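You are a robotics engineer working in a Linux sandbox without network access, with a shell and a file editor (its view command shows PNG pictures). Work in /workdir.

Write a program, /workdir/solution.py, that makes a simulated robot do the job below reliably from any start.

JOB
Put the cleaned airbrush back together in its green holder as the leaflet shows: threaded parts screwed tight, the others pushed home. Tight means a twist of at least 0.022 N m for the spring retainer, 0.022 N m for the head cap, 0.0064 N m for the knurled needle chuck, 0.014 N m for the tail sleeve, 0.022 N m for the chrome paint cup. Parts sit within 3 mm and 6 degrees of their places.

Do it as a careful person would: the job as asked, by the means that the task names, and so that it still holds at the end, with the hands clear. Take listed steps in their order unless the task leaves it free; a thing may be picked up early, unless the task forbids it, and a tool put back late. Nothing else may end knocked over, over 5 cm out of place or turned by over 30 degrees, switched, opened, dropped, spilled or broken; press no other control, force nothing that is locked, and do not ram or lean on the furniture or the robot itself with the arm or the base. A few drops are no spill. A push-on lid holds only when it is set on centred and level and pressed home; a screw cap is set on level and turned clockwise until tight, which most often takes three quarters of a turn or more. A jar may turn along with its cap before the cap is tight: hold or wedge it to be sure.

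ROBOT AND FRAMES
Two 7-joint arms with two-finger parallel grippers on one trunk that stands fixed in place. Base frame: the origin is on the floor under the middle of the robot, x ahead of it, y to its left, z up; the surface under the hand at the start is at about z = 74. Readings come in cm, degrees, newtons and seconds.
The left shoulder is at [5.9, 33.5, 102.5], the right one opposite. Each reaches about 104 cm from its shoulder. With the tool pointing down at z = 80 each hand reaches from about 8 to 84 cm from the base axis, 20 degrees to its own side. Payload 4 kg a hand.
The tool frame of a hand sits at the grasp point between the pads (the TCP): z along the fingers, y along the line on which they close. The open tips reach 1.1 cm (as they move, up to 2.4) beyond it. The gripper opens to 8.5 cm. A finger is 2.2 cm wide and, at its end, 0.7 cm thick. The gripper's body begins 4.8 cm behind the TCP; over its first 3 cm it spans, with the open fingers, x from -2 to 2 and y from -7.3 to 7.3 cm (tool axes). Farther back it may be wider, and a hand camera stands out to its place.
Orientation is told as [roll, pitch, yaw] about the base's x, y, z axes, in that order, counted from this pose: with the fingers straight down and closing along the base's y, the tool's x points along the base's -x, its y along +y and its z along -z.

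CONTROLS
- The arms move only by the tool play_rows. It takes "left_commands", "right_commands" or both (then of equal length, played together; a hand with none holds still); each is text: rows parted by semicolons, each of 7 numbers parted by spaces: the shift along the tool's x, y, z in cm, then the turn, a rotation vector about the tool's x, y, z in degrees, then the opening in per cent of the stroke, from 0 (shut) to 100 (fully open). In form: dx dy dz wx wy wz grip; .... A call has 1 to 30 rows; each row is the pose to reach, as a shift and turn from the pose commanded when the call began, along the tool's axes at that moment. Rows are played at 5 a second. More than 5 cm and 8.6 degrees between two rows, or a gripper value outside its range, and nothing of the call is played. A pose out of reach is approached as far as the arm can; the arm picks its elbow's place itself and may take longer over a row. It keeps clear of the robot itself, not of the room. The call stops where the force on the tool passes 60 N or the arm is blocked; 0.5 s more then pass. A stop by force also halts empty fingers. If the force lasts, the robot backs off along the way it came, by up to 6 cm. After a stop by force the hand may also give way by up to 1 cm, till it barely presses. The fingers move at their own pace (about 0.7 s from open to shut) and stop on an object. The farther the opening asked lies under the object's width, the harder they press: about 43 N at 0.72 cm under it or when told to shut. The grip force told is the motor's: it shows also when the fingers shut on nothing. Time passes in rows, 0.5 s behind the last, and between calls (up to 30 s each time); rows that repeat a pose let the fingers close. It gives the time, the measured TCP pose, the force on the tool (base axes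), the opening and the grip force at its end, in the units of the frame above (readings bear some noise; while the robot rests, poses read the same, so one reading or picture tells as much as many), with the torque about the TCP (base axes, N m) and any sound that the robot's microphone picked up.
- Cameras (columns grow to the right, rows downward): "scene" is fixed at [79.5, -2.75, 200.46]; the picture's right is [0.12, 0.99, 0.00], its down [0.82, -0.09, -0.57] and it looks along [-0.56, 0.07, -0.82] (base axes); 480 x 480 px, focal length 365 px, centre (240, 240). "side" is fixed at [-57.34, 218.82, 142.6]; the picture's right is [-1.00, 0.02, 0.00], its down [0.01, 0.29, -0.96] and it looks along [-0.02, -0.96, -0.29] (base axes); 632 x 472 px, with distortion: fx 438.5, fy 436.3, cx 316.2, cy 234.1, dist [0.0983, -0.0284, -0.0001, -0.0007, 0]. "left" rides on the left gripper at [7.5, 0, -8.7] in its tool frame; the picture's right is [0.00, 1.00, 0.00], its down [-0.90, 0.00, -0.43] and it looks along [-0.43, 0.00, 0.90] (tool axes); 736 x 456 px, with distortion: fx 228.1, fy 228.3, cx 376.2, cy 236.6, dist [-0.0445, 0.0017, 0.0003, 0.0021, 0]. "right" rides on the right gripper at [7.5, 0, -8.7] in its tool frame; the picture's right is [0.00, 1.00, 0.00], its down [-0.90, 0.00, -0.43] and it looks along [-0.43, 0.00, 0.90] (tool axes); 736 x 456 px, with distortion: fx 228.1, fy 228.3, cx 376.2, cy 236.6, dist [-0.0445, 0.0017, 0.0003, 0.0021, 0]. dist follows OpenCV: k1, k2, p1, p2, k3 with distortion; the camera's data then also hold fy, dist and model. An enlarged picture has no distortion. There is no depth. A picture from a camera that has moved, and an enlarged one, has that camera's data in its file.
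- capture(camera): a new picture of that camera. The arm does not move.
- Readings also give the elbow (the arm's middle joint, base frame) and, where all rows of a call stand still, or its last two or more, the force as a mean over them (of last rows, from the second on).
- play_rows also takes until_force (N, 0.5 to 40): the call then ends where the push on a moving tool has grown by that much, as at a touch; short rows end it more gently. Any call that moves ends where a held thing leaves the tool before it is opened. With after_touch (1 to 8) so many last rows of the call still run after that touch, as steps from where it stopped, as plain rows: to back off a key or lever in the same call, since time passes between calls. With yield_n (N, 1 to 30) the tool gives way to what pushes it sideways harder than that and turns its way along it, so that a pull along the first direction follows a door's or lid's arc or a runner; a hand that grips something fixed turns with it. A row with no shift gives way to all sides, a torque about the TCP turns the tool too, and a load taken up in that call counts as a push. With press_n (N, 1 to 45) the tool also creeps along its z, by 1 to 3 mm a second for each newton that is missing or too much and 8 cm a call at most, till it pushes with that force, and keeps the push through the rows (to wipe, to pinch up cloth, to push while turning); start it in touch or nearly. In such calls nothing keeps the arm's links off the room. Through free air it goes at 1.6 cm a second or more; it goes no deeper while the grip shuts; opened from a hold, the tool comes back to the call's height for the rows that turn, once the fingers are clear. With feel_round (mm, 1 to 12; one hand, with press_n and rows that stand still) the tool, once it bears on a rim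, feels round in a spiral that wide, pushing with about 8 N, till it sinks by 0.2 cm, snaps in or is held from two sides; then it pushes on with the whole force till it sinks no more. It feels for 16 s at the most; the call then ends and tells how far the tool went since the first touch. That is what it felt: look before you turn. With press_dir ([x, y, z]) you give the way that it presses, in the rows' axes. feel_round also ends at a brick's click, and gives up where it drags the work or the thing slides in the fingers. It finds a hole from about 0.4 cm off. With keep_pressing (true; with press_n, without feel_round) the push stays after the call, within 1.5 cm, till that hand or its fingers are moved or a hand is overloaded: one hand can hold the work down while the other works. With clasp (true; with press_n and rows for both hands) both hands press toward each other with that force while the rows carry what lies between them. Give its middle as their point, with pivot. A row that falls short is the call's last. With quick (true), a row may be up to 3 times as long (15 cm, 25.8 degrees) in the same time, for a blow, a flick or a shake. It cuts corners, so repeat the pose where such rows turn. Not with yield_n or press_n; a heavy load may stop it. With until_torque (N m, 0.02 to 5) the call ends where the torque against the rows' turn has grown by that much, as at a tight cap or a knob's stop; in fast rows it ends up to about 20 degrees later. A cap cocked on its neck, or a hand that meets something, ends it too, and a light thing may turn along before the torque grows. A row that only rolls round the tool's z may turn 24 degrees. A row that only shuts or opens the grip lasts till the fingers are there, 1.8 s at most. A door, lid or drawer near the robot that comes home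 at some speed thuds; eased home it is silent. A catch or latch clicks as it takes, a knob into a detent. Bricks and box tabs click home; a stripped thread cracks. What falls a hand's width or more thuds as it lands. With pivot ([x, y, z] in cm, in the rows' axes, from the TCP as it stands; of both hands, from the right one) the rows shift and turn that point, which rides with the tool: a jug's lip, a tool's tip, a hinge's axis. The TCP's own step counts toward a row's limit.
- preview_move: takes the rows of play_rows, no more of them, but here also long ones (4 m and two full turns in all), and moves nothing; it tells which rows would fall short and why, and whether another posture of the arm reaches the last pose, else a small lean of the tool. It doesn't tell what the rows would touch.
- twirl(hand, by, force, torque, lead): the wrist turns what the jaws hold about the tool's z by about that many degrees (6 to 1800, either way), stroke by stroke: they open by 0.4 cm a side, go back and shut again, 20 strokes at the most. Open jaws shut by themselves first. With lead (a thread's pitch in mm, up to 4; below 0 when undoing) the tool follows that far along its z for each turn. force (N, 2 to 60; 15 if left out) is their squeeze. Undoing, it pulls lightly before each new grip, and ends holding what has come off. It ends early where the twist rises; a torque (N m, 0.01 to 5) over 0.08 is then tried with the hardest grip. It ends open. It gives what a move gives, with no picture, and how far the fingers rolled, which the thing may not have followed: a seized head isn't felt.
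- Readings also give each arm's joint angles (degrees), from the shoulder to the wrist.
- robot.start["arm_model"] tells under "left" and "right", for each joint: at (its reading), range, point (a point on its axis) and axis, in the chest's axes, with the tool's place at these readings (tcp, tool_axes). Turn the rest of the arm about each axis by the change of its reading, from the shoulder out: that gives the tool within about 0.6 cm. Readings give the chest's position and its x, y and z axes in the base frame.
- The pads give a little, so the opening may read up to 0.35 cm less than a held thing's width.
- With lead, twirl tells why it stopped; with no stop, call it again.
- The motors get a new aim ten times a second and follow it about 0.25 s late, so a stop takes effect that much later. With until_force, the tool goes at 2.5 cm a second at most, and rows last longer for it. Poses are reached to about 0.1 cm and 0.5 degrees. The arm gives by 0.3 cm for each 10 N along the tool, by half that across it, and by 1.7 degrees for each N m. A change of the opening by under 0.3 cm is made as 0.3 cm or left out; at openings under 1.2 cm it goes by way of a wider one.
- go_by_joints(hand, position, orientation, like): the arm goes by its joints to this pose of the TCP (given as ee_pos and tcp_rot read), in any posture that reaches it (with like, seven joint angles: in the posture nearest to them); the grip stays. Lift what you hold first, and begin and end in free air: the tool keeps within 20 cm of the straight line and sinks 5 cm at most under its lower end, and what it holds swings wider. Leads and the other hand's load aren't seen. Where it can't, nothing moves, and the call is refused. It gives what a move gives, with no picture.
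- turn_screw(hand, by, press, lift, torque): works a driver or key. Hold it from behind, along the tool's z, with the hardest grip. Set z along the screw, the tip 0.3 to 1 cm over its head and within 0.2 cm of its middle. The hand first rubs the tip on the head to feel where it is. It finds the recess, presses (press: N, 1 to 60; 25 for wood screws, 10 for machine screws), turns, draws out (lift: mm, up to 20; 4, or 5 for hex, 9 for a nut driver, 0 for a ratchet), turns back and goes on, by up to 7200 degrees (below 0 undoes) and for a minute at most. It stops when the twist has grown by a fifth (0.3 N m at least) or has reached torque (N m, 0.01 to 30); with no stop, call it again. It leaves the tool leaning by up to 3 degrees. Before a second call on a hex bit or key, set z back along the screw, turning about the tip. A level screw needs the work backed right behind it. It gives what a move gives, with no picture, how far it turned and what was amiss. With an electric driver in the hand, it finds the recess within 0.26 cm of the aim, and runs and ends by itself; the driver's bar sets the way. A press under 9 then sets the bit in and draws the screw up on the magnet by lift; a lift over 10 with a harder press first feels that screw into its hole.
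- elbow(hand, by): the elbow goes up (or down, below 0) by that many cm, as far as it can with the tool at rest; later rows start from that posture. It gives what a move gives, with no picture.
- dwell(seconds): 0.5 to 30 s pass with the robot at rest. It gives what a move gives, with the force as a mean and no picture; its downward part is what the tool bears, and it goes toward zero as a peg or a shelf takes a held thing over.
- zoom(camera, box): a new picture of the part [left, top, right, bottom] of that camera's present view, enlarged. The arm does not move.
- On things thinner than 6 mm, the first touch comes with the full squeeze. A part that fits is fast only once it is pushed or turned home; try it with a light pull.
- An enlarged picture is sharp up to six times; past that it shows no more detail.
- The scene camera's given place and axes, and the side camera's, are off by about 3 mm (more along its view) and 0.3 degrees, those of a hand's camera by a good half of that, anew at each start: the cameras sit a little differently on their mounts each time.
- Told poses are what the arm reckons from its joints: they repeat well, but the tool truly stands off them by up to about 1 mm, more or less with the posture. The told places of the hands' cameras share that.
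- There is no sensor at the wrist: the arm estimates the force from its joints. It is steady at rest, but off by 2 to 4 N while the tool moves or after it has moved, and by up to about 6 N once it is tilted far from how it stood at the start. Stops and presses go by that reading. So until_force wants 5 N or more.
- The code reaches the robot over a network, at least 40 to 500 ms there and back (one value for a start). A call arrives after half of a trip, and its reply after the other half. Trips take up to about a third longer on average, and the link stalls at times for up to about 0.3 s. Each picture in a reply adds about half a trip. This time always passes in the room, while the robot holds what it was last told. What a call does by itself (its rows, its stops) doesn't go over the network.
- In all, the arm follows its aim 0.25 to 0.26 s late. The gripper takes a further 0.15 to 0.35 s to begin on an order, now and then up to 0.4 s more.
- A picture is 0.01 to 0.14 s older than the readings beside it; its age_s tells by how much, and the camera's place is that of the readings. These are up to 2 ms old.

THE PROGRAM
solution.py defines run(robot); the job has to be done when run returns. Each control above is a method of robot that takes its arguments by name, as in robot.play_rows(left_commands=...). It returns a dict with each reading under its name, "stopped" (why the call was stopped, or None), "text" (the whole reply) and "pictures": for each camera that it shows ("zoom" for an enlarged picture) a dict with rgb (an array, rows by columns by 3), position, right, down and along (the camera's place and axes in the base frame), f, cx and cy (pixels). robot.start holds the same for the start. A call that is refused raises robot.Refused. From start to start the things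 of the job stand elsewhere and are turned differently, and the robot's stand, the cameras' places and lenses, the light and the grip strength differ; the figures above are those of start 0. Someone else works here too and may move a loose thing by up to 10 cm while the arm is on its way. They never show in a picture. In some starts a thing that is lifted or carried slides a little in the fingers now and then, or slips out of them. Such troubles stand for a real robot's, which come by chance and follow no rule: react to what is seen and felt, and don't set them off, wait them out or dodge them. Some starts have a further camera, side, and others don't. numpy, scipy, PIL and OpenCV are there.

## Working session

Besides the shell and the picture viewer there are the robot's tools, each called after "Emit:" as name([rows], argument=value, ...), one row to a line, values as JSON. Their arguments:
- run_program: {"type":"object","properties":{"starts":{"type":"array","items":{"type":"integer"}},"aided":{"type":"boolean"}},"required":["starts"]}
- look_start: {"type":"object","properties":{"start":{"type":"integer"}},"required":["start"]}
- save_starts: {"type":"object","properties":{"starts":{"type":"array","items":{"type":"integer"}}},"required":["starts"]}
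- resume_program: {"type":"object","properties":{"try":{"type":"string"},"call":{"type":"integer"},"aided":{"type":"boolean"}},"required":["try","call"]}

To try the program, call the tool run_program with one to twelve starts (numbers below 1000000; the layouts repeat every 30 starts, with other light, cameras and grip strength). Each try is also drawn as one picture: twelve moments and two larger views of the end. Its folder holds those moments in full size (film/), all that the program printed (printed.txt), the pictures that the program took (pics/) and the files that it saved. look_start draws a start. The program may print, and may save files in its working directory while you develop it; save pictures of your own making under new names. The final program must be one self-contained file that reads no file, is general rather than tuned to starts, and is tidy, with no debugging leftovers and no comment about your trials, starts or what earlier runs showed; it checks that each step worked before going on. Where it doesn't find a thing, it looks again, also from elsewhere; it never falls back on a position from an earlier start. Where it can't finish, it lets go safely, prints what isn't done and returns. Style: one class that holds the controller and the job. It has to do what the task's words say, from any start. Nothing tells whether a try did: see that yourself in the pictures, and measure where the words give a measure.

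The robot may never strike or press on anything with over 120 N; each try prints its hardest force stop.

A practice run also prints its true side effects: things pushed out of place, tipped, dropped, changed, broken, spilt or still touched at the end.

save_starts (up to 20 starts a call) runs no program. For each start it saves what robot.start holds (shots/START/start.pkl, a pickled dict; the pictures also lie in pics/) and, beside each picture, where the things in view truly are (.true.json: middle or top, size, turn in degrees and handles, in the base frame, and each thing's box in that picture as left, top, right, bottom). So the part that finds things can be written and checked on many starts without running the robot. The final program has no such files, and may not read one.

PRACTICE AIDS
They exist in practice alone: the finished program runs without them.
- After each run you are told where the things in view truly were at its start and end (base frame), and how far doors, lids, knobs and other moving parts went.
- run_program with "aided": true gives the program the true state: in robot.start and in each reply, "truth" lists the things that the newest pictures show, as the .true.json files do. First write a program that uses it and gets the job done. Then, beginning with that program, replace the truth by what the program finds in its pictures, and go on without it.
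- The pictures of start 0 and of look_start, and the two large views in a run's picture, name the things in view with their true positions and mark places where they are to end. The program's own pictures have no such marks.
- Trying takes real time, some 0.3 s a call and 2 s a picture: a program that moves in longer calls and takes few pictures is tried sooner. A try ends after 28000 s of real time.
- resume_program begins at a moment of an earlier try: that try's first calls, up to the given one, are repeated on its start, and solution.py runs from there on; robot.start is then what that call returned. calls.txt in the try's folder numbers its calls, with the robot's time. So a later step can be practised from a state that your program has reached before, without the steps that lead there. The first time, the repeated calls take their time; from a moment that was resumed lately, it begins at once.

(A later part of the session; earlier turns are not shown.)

Emit:
run_program(starts=[0,2,3,4,6,8,9,11,14,15,17,19], aided=true)

```text
start 0: the program ran to its end; ended at 3011 s after 1552 calls; force stops 0; side effects: none; picture: runs/057_start0/film.png
truly, at the start (base frame, cm): airbrush holder middle [44.7, -6.0, 78.5], turned -172.0 degrees; bare airbrush barrel middle [32.7, -6.8, 75.5], turned 0.0 degrees; return spring middle [46.5, -18.0, 77.0], turned -90.0 degrees; trigger button middle [32.5, -18.0, 77.1], turned -90.0 degrees; needle tube middle [39.5, -18.0, 77.1], turned -90.0 degrees; spring retainer middle [32.5, -25.0, 76.9], turned -90.0 degrees; brass nozzle middle [36.0, 5.0, 77.3], turned -90.0 degrees; head cap middle [44.0, 5.0, 77.2], turned -90.0 degrees; long needle middle [39.5, -31.9, 80.8], turned -90.0 degrees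; knurled needle chuck middle [39.5, -25.0, 77.1], turned -90.0 degrees; tail sleeve middle [46.5, -25.0, 77.7], turned -90.0 degrees; chrome paint cup middle [27.1, -8.5, 75.4], turned -174.0 degrees; paint cup lid middle [30.4, 20.1, 75.8], turned -154.0 degrees; airbrush leaflet middle [69.0, -12.2, 87.3], turned -87.0 degrees; orange t-shirt middle [67.3, -60.2, 77.6], its own corners (two of the hem, then the upper outer ends) [[67.8, -68.1, 74.5], [66.9, -60.9, 74.5], [77.1, -55.2, 74.5], [59.6, -65.7, 74.5]], the middle of its top edge [69.6, -51.8, 74.9], 21% lying open; shirt basket middle [68.2, -60.5, 77.5], turned 0.0 degrees
truly, at the end (base frame, cm): airbrush holder middle [30.5, 4.2, 78.5], turned -96.0 degrees; bare airbrush barrel middle [30.5, 4.7, 80.6], turned 136.0 degrees; return spring middle [30.6, -3.2, 75.3], turned -163.0 degrees; trigger button middle [30.5, 4.3, 83.3], turned -51.0 degrees; needle tube middle [29.4, -3.2, 76.0], turned 19.0 degrees; spring retainer middle [28.7, 0.4, 77.1], turned -151.0 degrees; head cap middle [31.0, 9.4, 82.0], turned 175.0 degrees; long needle middle [30.7, -2.7, 78.5], turned -7.0 degrees; knurled needle chuck middle [30.2, -0.7, 76.9], turned 62.0 degrees; tail sleeve middle [29.6, -2.5, 77.1], turned 176.0 degrees; chrome paint cup middle [47.7, 21.6, 76.1], turned 6.0 degrees; paint cup lid middle [51.3, 26.5, 75.8], turned -155.0 degrees; airbrush board middle [42.1, -5.6, 76.7], turned -90.0 degrees; airbrush leaflet middle [69.0, -12.2, 87.3], turned -87.0 degrees; orange t-shirt middle [67.3, -60.2, 77.6], its own corners (two of the hem, then the upper outer ends) [[67.8, -68.1, 74.5], [66.9, -60.9, 74.5], [77.1, -55.2, 74.5], [59.6, -65.7, 74.5]], the middle of its top edge [69.6, -51.8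, 74.9], 21% lying open; shirt basket middle [68.2, -60.5, 77.5], turned 0.0 degrees
Trouble: the barrel doesn't go into the holder.
Trouble: the tube hung askew in the fingers.
Trouble: the tube is not where it was.
Trouble: the retainer doesn't go in.
Trouble: the retainer isn't on the barrel.
Trouble: no hand can move the retainer.
Trouble: no hand can move the retainer.
Trouble: the fingers meet 0.00 cm on the needle, not 0.14.
Trouble: the needle is not where it was.
Trouble: the needle is not where it was.
Trouble: the needle is not where it was.
Trouble: the chuck isn't on the barrel.
Trouble: no hand can move the chuck.
Trouble: the chuck is not where it was.
Trouble: no hand can move the chuck.
Trouble: the fingers meet 0.00 cm on the tail, not 1.32.
SystemError('time is up')
not done ['retainer', 'needle', 'chuck', 'tail', 'cup', 'lid']

start 2: the program ran to its end; ended at 2668 s after 1358 calls; force stops 0; side effects: none; picture: runs/057_start2/film.png
truly, at the start (base frame, cm): airbrush holder middle [50.2, -6.7, 78.5], turned -44.0 degrees; bare airbrush barrel middle [37.3, -4.0, 75.5], turned 0.0 degrees; return spring middle [51.1, -15.1, 77.0], turned -90.0 degrees; trigger button middle [37.1, -15.2, 77.1], turned -90.0 degrees; needle tube middle [44.1, -15.2, 77.1], turned -90.0 degrees; spring retainer middle [37.2, -22.2, 76.9], turned -90.0 degrees; brass nozzle middle [40.5, 7.8, 77.3], turned -90.0 degrees; head cap middle [48.5, 7.8, 77.2], turned -90.0 degrees; long needle middle [44.1, -29.1, 80.8], turned -90.0 degrees; knurled needle chuck middle [44.2, -22.2, 77.1], turned -90.0 degrees; tail sleeve middle [51.2, -22.1, 77.7], turned -90.0 degrees; chrome paint cup middle [58.8, 8.6, 76.0], turned -101.0 degrees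; paint cup lid middle [55.4, 16.6, 75.8], turned -109.0 degrees; airbrush board middle [46.6, -3.7, 76.7], turned -90.0 degrees; airbrush leaflet middle [75.1, -8.8, 87.3], turned -94.0 degrees
truly, at the end (base frame, cm): airbrush holder middle [35.1, 7.5, 78.5], turned -94.0 degrees; bare airbrush barrel middle [35.2, 8.0, 80.6], turned 102.0 degrees; return spring middle [46.8, 1.3, 75.3], turned -6.0 degrees; trigger button middle [35.1, 7.5, 83.3], turned -49.0 degrees; needle tube middle [46.1, -1.3, 75.2], turned 0.0 degrees; spring retainer middle [34.9, 4.3, 82.1], turned -4.0 degrees; brass nozzle middle [48.8, -2.6, 75.8], turned -139.0 degrees; head cap middle [48.7, 8.7, 77.2], turned -90.0 degrees; long needle middle [44.0, -28.2, 80.8], turned -90.0 degrees; knurled needle chuck middle [44.1, -21.3, 77.1], turned -90.0 degrees; tail sleeve middle [51.1, -21.3, 77.7], turned -90.0 degrees; chrome paint cup middle [58.9, 9.4, 76.1], turned -106.0 degrees; paint cup lid middle [55.6, 17.4, 75.8], turned -110.0 degrees; airbrush board middle [46.6, -2.8, 76.7], turned -90.0 degrees; orange t-shirt middle [72.3, -60.2, 77.6], its own corners (two of the hem, then the upper outer ends) [[72.8, -68.1, 74.5], [71.9, -60.9, 74.5], [82.1, -55.2, 74.5], [64.6, -65.7, 74.5]], the middle of its top edge [74.6, -51.8, 74.9], 21% lying open; airbrush leaflet middle [75.1, -8.8, 87.3], turned -94.0 degrees
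Trouble: the tube hung askew in the fingers.
Trouble: the retainer doesn't go in.
Trouble: the retainer isn't on the barrel.
Trouble: the nozzle doesn't go in.
Trouble: the nozzle doesn't go in.
Trouble: the nozzle doesn't go in.
SystemError('time is up')
not done ['nozzle', 'cap', 'needle', 'chuck', 'tail', 'cup', 'lid']

start 3: the program ran to its end; ended at 3204 s after 1393 calls; force stops 0; side effects: ab body is still touched; picture: runs/057_start3/film.png
truly, at the start (base frame, cm): airbrush holder middle [46.3, 8.5, 78.5], turned 168.0 degrees; bare airbrush barrel middle [32.7, 8.2, 75.5], turned 0.0 degrees; return spring middle [46.5, -3.0, 77.0], turned -90.0 degrees; trigger button middle [32.5, -3.0, 77.1], turned -90.0 degrees; needle tube middle [39.5, -3.0, 77.1], turned -90.0 degrees; spring retainer middle [32.5, -10.0, 76.9], turned -90.0 degrees; head cap middle [44.0, 20.0, 77.2], turned -90.0 degrees; long needle middle [39.4, -16.9, 80.8], turned -90.0 degrees; knurled needle chuck middle [39.5, -10.0, 77.1], turned -90.0 degrees; tail sleeve middle [46.5, -10.0, 77.7], turned -90.0 degrees; chrome paint cup middle [29.6, 1.4, 76.0], turned 19.0 degrees; paint cup lid middle [25.8, 16.4, 75.4], turned -92.0 degrees; airbrush board middle [42.0, 8.5, 76.7], turned -90.0 degrees; airbrush leaflet middle [70.4, 7.6, 87.3], turned -90.0 degrees
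truly, at the end (base frame, cm): airbrush holder middle [30.2, 18.5, 78.5], turned -94.0 degrees; bare airbrush barrel middle [30.2, 18.9, 80.6], turned -102.0 degrees; return spring middle [43.4, 12.6, 75.3], turned 166.0 degrees; trigger button middle [30.2, 18.4, 83.3], turned -93.0 degrees; needle tube middle [29.7, 10.4, 75.2], turned 171.0 degrees; spring retainer middle [29.9, 15.2, 82.0], turned 176.0 degrees; brass nozzle middle [43.8, 8.5, 75.8], turned 139.0 degrees; head cap middle [30.5, 23.5, 82.1], turned -4.0 degrees; long needle middle [30.1, 17.7, 81.9], turned 174.0 degrees; knurled needle chuck middle [29.7, 13.6, 81.7], turned 159.0 degrees; tail sleeve middle [46.5, -10.0, 77.7], turned -90.0 degrees; chrome paint cup middle [47.1, 35.9, 76.1], turned 21.0 degrees; paint cup lid middle [51.9, 32.3, 76.3], turned -92.0 degrees; airbrush board middle [42.0, 8.5, 76.7], turned -90.0 degrees; airbrush leaflet middle [70.4, 7.6, 87.3], turned -90.0 degrees
Trouble: the tube has left the fingers.
Trouble: the tube is not where it was.
Trouble: no hand can move the tube.
Trouble: the tube is not where it was.
Trouble: stopped in row 3 (right hand): the arm was blocked (upper arm on something outside); the commanded pose is now the measured one.
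Trouble: the nozzle doesn't go in.
Trouble: the nozzle doesn't go in.
Trouble: the nozzle doesn't go in.
SystemError('time is up')
not done ['tube', 'nozzle', 'chuck', 'tail', 'cup', 'lid']

start 4: the program ran to its end; ended at 5022 s after 1807 calls; force stops 0; side effects: none; picture: runs/057_start4/film.png
truly, at the start (base frame, cm): airbrush holder middle [47.1, -6.1, 78.5], turned 28.0 degrees; bare airbrush barrel middle [32.7, -6.8, 75.5], turned 0.0 degrees; return spring middle [46.5, -18.0, 77.0], turned -90.0 degrees; trigger button middle [32.5, -18.0, 77.1], turned -90.0 degrees; needle tube middle [39.5, -18.0, 77.1], turned -90.0 degrees; spring retainer middle [32.5, -25.0, 76.9], turned -90.0 degrees; brass nozzle middle [36.0, 5.0, 77.3], turned -90.0 degrees; head cap middle [44.0, 5.0, 77.2], turned -90.0 degrees; long needle middle [39.5, -31.9, 80.8], turned -90.0 degrees; knurled needle chuck middle [39.5, -25.0, 77.1], turned -90.0 degrees; tail sleeve middle [46.5, -25.0, 77.7], turned -90.0 degrees; chrome paint cup middle [29.7, 16.6, 76.0], turned 140.0 degrees; paint cup lid middle [25.0, 8.0, 75.0], turned 67.0 degrees; airbrush board middle [42.0, -6.5, 76.7], turned -90.0 degrees; airbrush leaflet middle [71.1, -7.5, 87.3], turned -83.0 degrees
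truly, at the end (base frame, cm): airbrush holder middle [30.4, 2.4, 78.5], turned -94.0 degrees; bare airbrush barrel middle [49.3, -6.0, 76.9], turned 88.0 degrees; return spring middle [49.2, -8.2, 78.3], turned 176.0 degrees; trigger button middle [49.3, -6.5, 79.6], turned -49.0 degrees; needle tube middle [49.1, -9.1, 78.4], turned -4.0 degrees; spring retainer middle [49.1, -9.7, 78.4], turned 176.0 degrees; brass nozzle middle [31.3, 11.2, 75.2], turned -5.0 degrees; head cap middle [44.1, -6.5, 76.0], turned -16.0 degrees; long needle middle [53.7, -7.8, 76.8], turned -106.0 degrees; knurled needle chuck middle [39.5, -24.9, 77.1], turned -90.0 degrees; tail sleeve middle [46.5, -25.0, 77.7], turned -90.0 degrees; chrome paint cup middle [47.1, 20.7, 76.1], turned 140.0 degrees; paint cup lid middle [51.0, 25.6, 75.9], turned 67.0 degrees; airbrush board middle [42.0, -6.5, 76.7], turned -90.0 degrees; airbrush leaflet middle [71.1, -7.5, 87.3], turned -83.0 degrees
Trouble: the tube hung askew in the fingers.
Trouble: the nozzle has left the fingers.
Trouble: the nozzle is not where it was.
Trouble: the nozzle is not where it was.
Trouble: the nozzle is not where it was.
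Trouble: the holder is not where it was.
Trouble: the fingers meet 0.00 cm on the barrel, not 1.30.
Trouble: the fingers meet 0.00 cm on the barrel, not 1.30.
Trouble: the fingers meet 0.00 cm on the barrel, not 1.30.
Trouble: the holder is not where it was.
Trouble: the holder is not where it was.
Trouble: not to be found: holder.
Trouble: not to be found: holder.
Trouble: not to be found: holder.
Trouble: not to be found: holder.
Trouble: not to be found: holder.
Trouble: not to be found: holder.
Trouble: not to be found: holder.
Trouble: not to be found: holder.
Trouble: not to be found: holder.
Trouble: not to be found: holder.
Trouble: not to be found: holder.
Trouble: not to be found: holder.
Trouble: not to be found: holder.
Trouble: not to be found: holder.
Trouble: not to be found: holder.
Trouble: not to be found: holder.
SystemError('time is up')
not done ['nozzle', 'cap', 'needle', 'chuck', 'tail', 'cup', 'lid']

start 6: the program ran to its end; ended at 3250 s after 1386 calls; force stops 0; side effects: ab lid is still touched; picture: runs/057_start6/film.png
truly, at the start (base frame, cm): airbrush holder middle [51.7, 3.7, 78.5], turned -45.0 degrees; bare airbrush barrel middle [40.6, 5.3, 75.5], turned 0.0 degrees; return spring middle [54.4, -5.9, 77.0], turned -90.0 degrees; trigger button middle [40.4, -6.0, 77.1], turned -90.0 degrees; needle tube middle [47.4, -5.9, 77.1], turned -90.0 degrees; spring retainer middle [40.4, -12.9, 76.9], turned -90.0 degrees; brass nozzle middle [43.8, 17.1, 77.3], turned -90.0 degrees; head cap middle [51.8, 17.1, 77.2], turned -90.0 degrees; long needle middle [47.4, -19.8, 80.8], turned -90.0 degrees; knurled needle chuck middle [47.4, -12.9, 77.1], turned -90.0 degrees; tail sleeve middle [54.4, -12.9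, 77.7], turned -90.0 degrees; chrome paint cup middle [44.2, 29.3, 76.0], turned -107.0 degrees; paint cup lid middle [39.5, -1.6, 75.8], turned 20.0 degrees; airbrush board middle [49.8, 5.6, 76.7], turned -90.0 degrees; airbrush leaflet middle [76.1, 0.8, 87.3], turned -92.0 degrees
truly, at the end (base frame, cm): airbrush holder middle [37.8, 14.2, 78.5], turned -97.0 degrees; bare airbrush barrel middle [37.9, 14.6, 80.6], turned 60.0 degrees; return spring middle [37.6, 12.5, 82.0], turned 172.0 degrees; trigger button middle [37.8, 14.2, 83.3], turned -52.0 degrees; needle tube middle [37.5, 11.5, 82.1], turned 172.0 degrees; spring retainer middle [37.4, 11.0, 82.1], turned 172.0 degrees; head cap middle [38.6, 19.2, 82.0], turned 172.0 degrees; long needle middle [37.8, 14.0, 82.0], turned 172.0 degrees; knurled needle chuck middle [37.2, 9.4, 82.1], turned 172.0 degrees; tail sleeve middle [36.9, 7.7, 82.1], turned 172.0 degrees; chrome paint cup middle [38.2, 16.3, 84.5], turned -113.0 degrees; paint cup lid middle [38.2, 16.3, 86.7], turned -63.0 degrees; airbrush board middle [49.8, 5.6, 76.7], turned -90.0 degrees; airbrush leaflet middle [76.1, 0.8, 87.3], turned -92.0 degrees
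Trouble: the nozzle isn't on the barrel.
Trouble: no hand can move the nozzle.
Trouble: the nozzle is not where it was.
Trouble: the nozzle is not where it was.
Trouble: the cap isn't on the barrel.
Trouble: the cap had to be moved first.
SystemError('time is up')
not done ['nozzle', 'lid']

start 8: the program ran to its end; ended at 2871 s after 1242 calls; force stops 0; side effects: none; picture: runs/057_start8/film.png
truly, at the start (base frame, cm): airbrush holder middle [43.0, -1.5, 78.5], turned -90.0 degrees; bare airbrush barrel middle [32.7, -1.8, 75.5], turned 0.0 degrees; return spring middle [46.5, -13.0, 77.0], turned -90.0 degrees; trigger button middle [32.5, -13.0, 77.1], turned -90.0 degrees; needle tube middle [39.5, -13.0, 77.1], turned -90.0 degrees; spring retainer middle [32.5, -20.0, 76.9], turned -90.0 degrees; brass nozzle middle [36.0, 10.0, 77.3], turned -90.0 degrees; head cap middle [44.0, 10.0, 77.2], turned -90.0 degrees; long needle middle [39.5, -26.9, 80.8], turned -90.0 degrees; knurled needle chuck middle [39.5, -20.0, 77.1], turned -90.0 degrees; tail sleeve middle [46.5, -20.0, 77.7], turned -90.0 degrees; chrome paint cup middle [33.0, 20.6, 76.0], turned 16.0 degrees; paint cup lid middle [53.9, -0.5, 75.8], turned 91.0 degrees; orange t-shirt middle [67.3, -55.2, 77.6], its own corners (two of the hem, then the upper outer ends) [[67.8, -63.1, 74.5], [66.9, -55.9, 74.5], [77.1, -50.2, 74.5], [59.6, -60.7, 74.5]], the middle of its top edge [69.6, -46.8, 74.9], 21% lying open; airbrush leaflet middle [69.8, -8.6, 87.3], turned -94.0 degrees; shirt basket middle [68.2, -55.5, 77.5], turned 0.0 degrees
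truly, at the end (base frame, cm): airbrush holder middle [29.6, 6.8, 78.5], turned -105.0 degrees; bare airbrush barrel middle [29.7, 7.3, 80.6], turned 56.0 degrees; return spring middle [29.1, 5.3, 82.0], turned 163.0 degrees; trigger button middle [29.6, 6.9, 83.3], turned -62.0 degrees; needle tube middle [28.8, 4.3, 82.1], turned 163.0 degrees; spring retainer middle [28.6, 3.8, 82.1], turned 163.0 degrees; head cap middle [31.1, 11.8, 82.0], turned -17.0 degrees; long needle middle [29.3, 6.1, 82.1], turned -17.0 degrees; knurled needle chuck middle [28.1, 2.2, 82.1], turned 163.0 degrees; tail sleeve middle [27.6, 0.6, 82.1], turned 163.0 degrees; chrome paint cup middle [30.2, 8.9, 84.6], turned -102.0 degrees; paint cup lid middle [30.2, 8.9, 86.7], turned 151.0 degrees; airbrush board middle [42.1, -1.4, 76.7], turned -90.0 degrees; airbrush leaflet middle [69.8, -8.6, 87.3], turned -94.0 degrees
Trouble: the tube hung askew in the fingers.
Trouble: the tube is not where it was.
Trouble: stopped in row 2 (right hand): the arm was blocked (upper arm on something outside); the commanded pose is now the measured one.
While backing off: stopped in row 7 (right hand): the arm was blocked (upper arm on something outside); the commanded pose is now the measured one.
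Trouble: stopped in row 7 (right hand): the arm was blocked (upper arm on something outside); the commanded pose is now the measured one.
While backing off: stopped in row 5 (right hand): the arm was blocked (upper arm on something outside); the commanded pose is now the measured one.
not done []

start 9: the program ran to its end; ended at 3946 s after 1631 calls; force stops 0; side effects: none; picture: runs/057_start9/film.png
truly, at the start (base frame, cm): airbrush holder middle [57.5, -2.3, 78.5], turned 45.0 degrees; bare airbrush barrel middle [42.7, -1.8, 75.5], turned 0.0 degrees; return spring middle [56.5, -13.0, 77.0], turned -90.0 degrees; trigger button middle [42.5, -13.0, 77.1], turned -90.0 degrees; needle tube middle [49.5, -13.0, 77.1], turned -90.0 degrees; spring retainer middle [42.5, -20.0, 76.9], turned -90.0 degrees; brass nozzle middle [46.0, 10.0, 77.3], turned -90.0 degrees; head cap middle [54.0, 10.0, 77.2], turned -90.0 degrees; long needle middle [49.5, -26.9, 80.8], turned -90.0 degrees; knurled needle chuck middle [49.5, -20.0, 77.1], turned -90.0 degrees; tail sleeve middle [56.5, -20.0, 77.7], turned -90.0 degrees; chrome paint cup middle [63.6, 13.4, 76.0], turned 162.0 degrees; paint cup lid middle [38.2, 8.4, 75.8], turned -136.0 degrees; airbrush board middle [52.0, -1.5, 76.7], turned -90.0 degrees; airbrush leaflet middle [80.9, -4.3, 87.3], turned -90.0 degrees
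truly, at the end (base frame, cm): airbrush holder middle [39.6, 7.2, 78.4], turned -93.0 degrees; bare airbrush barrel middle [39.5, 7.6, 80.5], turned 177.0 degrees; return spring middle [39.3, 5.5, 81.9], turned 177.0 degrees; trigger button middle [39.3, 7.2, 83.2], turned -3.0 degrees; needle tube middle [39.3, 4.5, 81.9], turned 177.0 degrees; spring retainer middle [39.2, 3.9, 81.9], turned 177.0 degrees; brass nozzle middle [40.4, 13.8, 75.2], turned -146.0 degrees; head cap middle [39.7, 12.3, 81.9], turned -4.0 degrees; long needle middle [54.1, -0.7, 75.0], turned -172.0 degrees; knurled needle chuck middle [53.2, -1.4, 75.3], turned -80.0 degrees; tail sleeve middle [56.5, -19.8, 77.7], turned -90.0 degrees; chrome paint cup middle [63.6, 13.6, 76.1], turned 163.0 degrees; paint cup lid middle [57.0, 25.7, 75.8], turned -137.0 degrees; airbrush board middle [52.1, -1.3, 76.7], turned -90.0 degrees; airbrush leaflet middle [80.9, -4.3, 87.3], turned -90.0 degrees
Trouble: the nozzle isn't on the barrel.
Trouble: no hand can move the nozzle.
Trouble: not to be found: nozzle.
Trouble: the nozzle is not where it was.
Trouble: the cap isn't on the barrel.
Trouble: the fingers meet 0.00 cm on the needle, not 0.14.
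Trouble: the needle had to be moved first.
Trouble: the fingers meet 0.00 cm on the needle, not 0.14.
Trouble: no hand can move the needle.
Trouble: the holder is not where it was.
Trouble: the holder is not where it was.
Trouble: not to be found: holder.
Trouble: not to be found: holder.
Trouble: not to be found: holder.
Trouble: not to be found: holder.
Trouble: not to be found: holder.
Trouble: not to be found: holder.
Trouble: not to be found: holder.
Trouble: not to be found: holder.
Trouble: not to be found: holder.
Trouble: not to be found: holder.
SystemError('time is up')
not done ['nozzle', 'needle', 'chuck', 'tail', 'cup', 'lid']

start 11: the program ran to its end; ended at 2593 s after 1009 calls; force stops 0; side effects: none; picture: runs/057_start11/film.png
truly, at the start (base frame, cm): airbrush holder middle [50.1, 0.1, 78.5], turned 179.0 degrees; bare airbrush barrel middle [41.2, -3.3, 75.5], turned -1.0 degrees; trigger button middle [40.7, -14.5, 77.1], turned -91.0 degrees; needle tube middle [47.7, -14.6, 77.1], turned -91.0 degrees; spring retainer middle [40.5, -21.5, 76.9], turned -91.0 degrees; head cap middle [52.7, 8.3, 77.2], turned -91.0 degrees; long needle middle [47.3, -28.6, 80.8], turned -91.0 degrees; knurled needle chuck middle [47.5, -21.6, 77.1], turned -91.0 degrees; tail sleeve middle [54.5, -21.8, 77.7], turned -91.0 degrees; chrome paint cup middle [47.6, 9.7, 76.0], turned -129.0 degrees; paint cup lid middle [50.5, 18.0, 75.8], turned -80.0 degrees; airbrush board middle [50.4, -3.2, 76.7], turned -91.0 degrees; airbrush leaflet middle [78.4, -2.4, 87.3], turned -94.0 degrees
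truly, at the end (base frame, cm): airbrush holder middle [39.0, 5.9, 78.5], turned -95.0 degrees; bare airbrush barrel middle [39.1, 6.3, 80.6], turned 67.0 degrees; return spring middle [38.9, 4.2, 82.0], turned 174.0 degrees; trigger button middle [39.1, 5.9, 83.3], turned -10.0 degrees; needle tube middle [38.8, 3.2, 82.1], turned 174.0 degrees; spring retainer middle [38.7, 2.7, 82.1], turned 174.0 degrees; head cap middle [39.6, 11.0, 82.0], turned 175.0 degrees; long needle middle [39.0, 5.3, 82.0], turned -6.0 degrees; knurled needle chuck middle [38.6, 1.0, 82.1], turned 174.0 degrees; tail sleeve middle [38.4, -0.6, 82.1], turned 174.0 degrees; chrome paint cup middle [39.3, 8.0, 84.6], turned -85.0 degrees; paint cup lid middle [39.3, 8.0, 86.7], turned -116.0 degrees; airbrush board middle [50.5, -3.2, 76.7], turned -91.0 degrees; airbrush leaflet middle [78.4, -2.4, 87.3], turned -94.0 degrees
not done []

start 14: the program ran to its end; ended at 2774 s after 1235 calls; force stops 0; side effects: ab body is still touched; ab handle is still touched; picture: runs/057_start14/film.png
truly, at the start (base frame, cm): airbrush holder middle [47.7, 1.3, 78.5], turned -30.0 degrees; bare airbrush barrel middle [31.7, -1.1, 75.5], turned 2.0 degrees; return spring middle [45.8, -11.9, 77.0], turned -88.0 degrees; trigger button middle [31.8, -12.3, 77.1], turned -88.0 degrees; needle tube middle [38.8, -12.1, 77.1], turned -88.0 degrees; spring retainer middle [32.0, -19.3, 76.9], turned -88.0 degrees; brass nozzle middle [34.6, 10.8, 77.3], turned -88.0 degrees; head cap middle [42.6, 11.0, 77.2], turned -88.0 degrees; long needle middle [39.1, -26.1, 80.8], turned -88.0 degrees; knurled needle chuck middle [39.0, -19.1, 77.1], turned -88.0 degrees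; tail sleeve middle [46.0, -18.9, 77.7], turned -88.0 degrees; chrome paint cup middle [39.0, 17.4, 76.0], turned 142.0 degrees; paint cup lid middle [28.8, 23.0, 75.8], turned 25.0 degrees; airbrush leaflet middle [67.4, -11.7, 87.3], turned -90.0 degrees; airbrush board middle [41.0, -0.6, 76.7], turned -88.0 degrees
truly, at the end (base frame, cm): airbrush holder middle [29.1, 8.9, 78.5], turned -93.0 degrees; bare airbrush barrel middle [29.1, 9.3, 80.6], turned 32.0 degrees; return spring middle [29.0, 7.2, 82.0], turned 177.0 degrees; trigger button middle [29.1, 8.9, 83.3], turned -46.0 degrees; needle tube middle [29.0, 6.2, 82.1], turned 177.0 degrees; spring retainer middle [29.0, 5.7, 82.1], turned 177.0 degrees; brass nozzle middle [30.5, 10.5, 76.8], turned 75.0 degrees; head cap middle [29.3, 14.0, 82.0], turned -3.0 degrees; long needle middle [29.1, 9.3, 82.0], turned -3.0 degrees; knurled needle chuck middle [28.9, 4.0, 82.1], turned 177.0 degrees; tail sleeve middle [28.6, -0.9, 82.1], turned 177.0 degrees; chrome paint cup middle [39.1, 18.0, 76.1], turned 148.0 degrees; paint cup lid middle [45.3, 27.1, 75.8], turned 24.0 degrees; airbrush board middle [41.0, 0.0, 76.7], turned -89.0 degrees; airbrush leaflet middle [67.4, -11.7, 87.3], turned -90.0 degrees
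Trouble: the retainer doesn't go in.
Trouble: the nozzle isn't on the barrel.
Trouble: no hand can move the nozzle.
Trouble: no hand can move the nozzle.
Trouble: the nozzle is not where it was.
SystemError('time is up')
not done ['nozzle', 'tail', 'cup', 'lid']

start 15: the program ran to its end; ended at 2912 s after 1373 calls; force stops 0; side effects: ab body is still touched; picture: runs/057_start15/film.png
truly, at the start (base frame, cm): airbrush holder middle [47.7, 1.7, 78.5], turned 14.0 degrees; bare airbrush barrel middle [37.7, 3.2, 75.5], turned 0.0 degrees; return spring middle [51.5, -8.0, 77.0], turned -90.0 degrees; trigger button middle [37.5, -8.0, 77.1], turned -90.0 degrees; needle tube middle [44.5, -8.0, 77.1], turned -90.0 degrees; spring retainer middle [37.5, -15.0, 76.9], turned -90.0 degrees; head cap middle [49.0, 15.0, 77.2], turned -90.0 degrees; long needle middle [44.5, -21.9, 80.8], turned -90.0 degrees; knurled needle chuck middle [44.5, -15.0, 77.1], turned -90.0 degrees; tail sleeve middle [51.5, -15.0, 77.7], turned -90.0 degrees; chrome paint cup middle [55.9, 26.4, 76.0], turned 136.0 degrees; paint cup lid middle [57.9, -3.3, 75.8], turned -144.0 degrees; airbrush board middle [47.0, 3.5, 76.7], turned -90.0 degrees; airbrush leaflet middle [75.4, 10.1, 87.3], turned -88.0 degrees
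truly, at the end (base frame, cm): airbrush holder middle [35.7, 13.2, 78.5], turned -94.0 degrees; bare airbrush barrel middle [35.7, 13.6, 80.6], turned 29.0 degrees; return spring middle [35.6, 11.5, 82.0], turned 176.0 degrees; trigger button middle [35.7, 13.2, 83.3], turned -92.0 degrees; needle tube middle [35.5, 10.5, 82.1], turned 176.0 degrees; spring retainer middle [35.5, 9.9, 82.1], turned 176.0 degrees; brass nozzle middle [49.0, 3.6, 75.8], turned 139.0 degrees; head cap middle [36.1, 18.3, 82.1], turned -4.0 degrees; long needle middle [35.8, 13.4, 82.0], turned 175.0 degrees; knurled needle chuck middle [35.3, 8.3, 82.1], turned 176.0 degrees; tail sleeve middle [35.2, 6.6, 82.1], turned 176.0 degrees; chrome paint cup middle [55.9, 26.3, 76.1], turned 143.0 degrees; paint cup lid middle [47.1, 34.6, 75.8], turned -144.0 degrees; airbrush board middle [47.0, 3.5, 76.7], turned -90.0 degrees; airbrush leaflet middle [75.4, 10.1, 87.3], turned -88.0 degrees
Trouble: the seat of the tube doesn't show.
Trouble: the seat of the tube doesn't show.
Trouble: the tube doesn't show in the fingers.
Trouble: stopped in row 3 (right hand): the arm was blocked (upper arm on something outside); the commanded pose is now the measured one.
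Trouble: the nozzle doesn't go in.
Trouble: the nozzle doesn't go in.
Trouble: the nozzle doesn't go in.
SystemError('time is up')
not done ['nozzle', 'tail', 'cup', 'lid']

start 17: the program ran to its end; ended at 2854 s after 1141 calls; force stops 0; side effects: ab body is still touched; ab chuck is still touched; picture: runs/057_start17/film.png
truly, at the start (base frame, cm): airbrush holder middle [54.3, 1.2, 78.5], turned -168.0 degrees; bare airbrush barrel middle [42.7, 3.2, 75.5], turned 0.0 degrees; return spring middle [56.5, -8.0, 77.0], turned -90.0 degrees; trigger button middle [42.5, -8.0, 77.1], turned -90.0 degrees; needle tube middle [49.5, -8.0, 77.1], turned -90.0 degrees; spring retainer middle [42.5, -15.0, 76.9], turned -90.0 degrees; brass nozzle middle [46.0, 15.0, 77.3], turned -90.0 degrees; head cap middle [54.0, 15.0, 77.2], turned -90.0 degrees; long needle middle [49.5, -21.9, 80.8], turned -90.0 degrees; knurled needle chuck middle [49.5, -15.0, 77.1], turned -90.0 degrees; tail sleeve middle [56.5, -15.0, 77.7], turned -90.0 degrees; chrome paint cup middle [58.9, 23.7, 76.0], turned 168.0 degrees; paint cup lid middle [51.1, 25.2, 75.8], turned 50.0 degrees; airbrush board middle [52.0, 3.5, 76.7], turned -90.0 degrees; airbrush leaflet middle [80.5, -1.9, 87.3], turned -95.0 degrees
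truly, at the end (base frame, cm): airbrush holder middle [40.4, 13.6, 78.5], turned -95.0 degrees; bare airbrush barrel middle [40.4, 14.1, 80.6], turned -7.0 degrees; return spring middle [40.3, 11.9, 82.0], turned 175.0 degrees; trigger button middle [40.4, 13.6, 83.3], turned -50.0 degrees; needle tube middle [40.2, 11.0, 82.1], turned 175.0 degrees; spring retainer middle [40.1, 10.4, 82.1], turned -5.0 degrees; head cap middle [40.9, 18.7, 82.1], turned -5.0 degrees; long needle middle [40.4, 13.2, 82.0], turned -6.0 degrees; knurled needle chuck middle [39.9, 8.4, 82.1], turned 175.0 degrees; tail sleeve middle [56.5, -14.4, 77.7], turned -90.0 degrees; chrome paint cup middle [59.0, 24.3, 76.1], turned 168.0 degrees; paint cup lid middle [51.2, 25.8, 75.8], turned 50.0 degrees; airbrush board middle [52.0, 4.1, 76.7], turned -90.0 degrees; airbrush leaflet middle [80.5, -1.9, 87.3], turned -95.0 degrees
Trouble: the nozzle doesn't go in.
Trouble: the nozzle isn't on the barrel.
Trouble: the nozzle is not where it was.
Trouble: the nozzle is not where it was.
SystemError('time is up')
not done ['nozzle', 'chuck', 'tail', 'cup', 'lid']

start 19: the program ran to its end; ended at 2386 s after 1009 calls; force stops 0; side effects: none; picture: runs/057_start19/film.png
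truly, at the start (base frame, cm): airbrush holder middle [50.7, 3.8, 78.5], turned -39.0 degrees; bare airbrush barrel middle [36.6, 1.1, 75.5], turned 1.0 degrees; return spring middle [50.7, -9.8, 77.0], turned -89.0 degrees; trigger button middle [36.7, -10.1, 77.1], turned -89.0 degrees; needle tube middle [43.7, -9.9, 77.1], turned -89.0 degrees; spring retainer middle [36.8, -17.1, 76.9], turned -89.0 degrees; brass nozzle middle [39.6, 13.0, 77.3], turned -89.0 degrees; head cap middle [47.6, 13.2, 77.2], turned -89.0 degrees; long needle middle [44.0, -23.9, 80.8], turned -89.0 degrees; knurled needle chuck middle [43.8, -16.9, 77.1], turned -89.0 degrees; tail sleeve middle [50.8, -16.8, 77.7], turned -89.0 degrees; chrome paint cup middle [36.0, 22.7, 76.0], turned 104.0 degrees; paint cup lid middle [33.1, 9.3, 75.8], turned -10.0 degrees; airbrush leaflet middle [76.4, -6.6, 87.3], turned -101.0 degrees; airbrush board middle [45.9, 1.6, 76.7], turned -89.0 degrees
truly, at the end (base frame, cm): airbrush holder middle [34.1, 10.3, 78.5], turned -93.0 degrees; bare airbrush barrel middle [34.1, 10.7, 80.6], turned 70.0 degrees; return spring middle [34.0, 8.6, 82.0], turned 178.0 degrees; trigger button middle [34.1, 10.3, 83.3], turned -91.0 degrees; needle tube middle [34.0, 7.6, 82.1], turned 178.0 degrees; spring retainer middle [34.0, 7.1, 82.1], turned 178.0 degrees; head cap middle [34.3, 15.4, 82.0], turned 178.0 degrees; long needle middle [34.1, 9.7, 82.0], turned -2.0 degrees; knurled needle chuck middle [33.9, 5.4, 82.1], turned 178.0 degrees; tail sleeve middle [33.9, 3.8, 82.1], turned 178.0 degrees; chrome paint cup middle [34.2, 12.4, 84.6], turned -109.0 degrees; paint cup lid middle [34.2, 12.4, 86.7], turned -88.0 degrees; airbrush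 board middle [45.9, 1.7, 76.7], turned -89.0 degrees; airbrush leaflet middle [76.4, -6.6, 87.3], turned -101.0 degrees
Trouble: the cup is not where it was.
not done []
```

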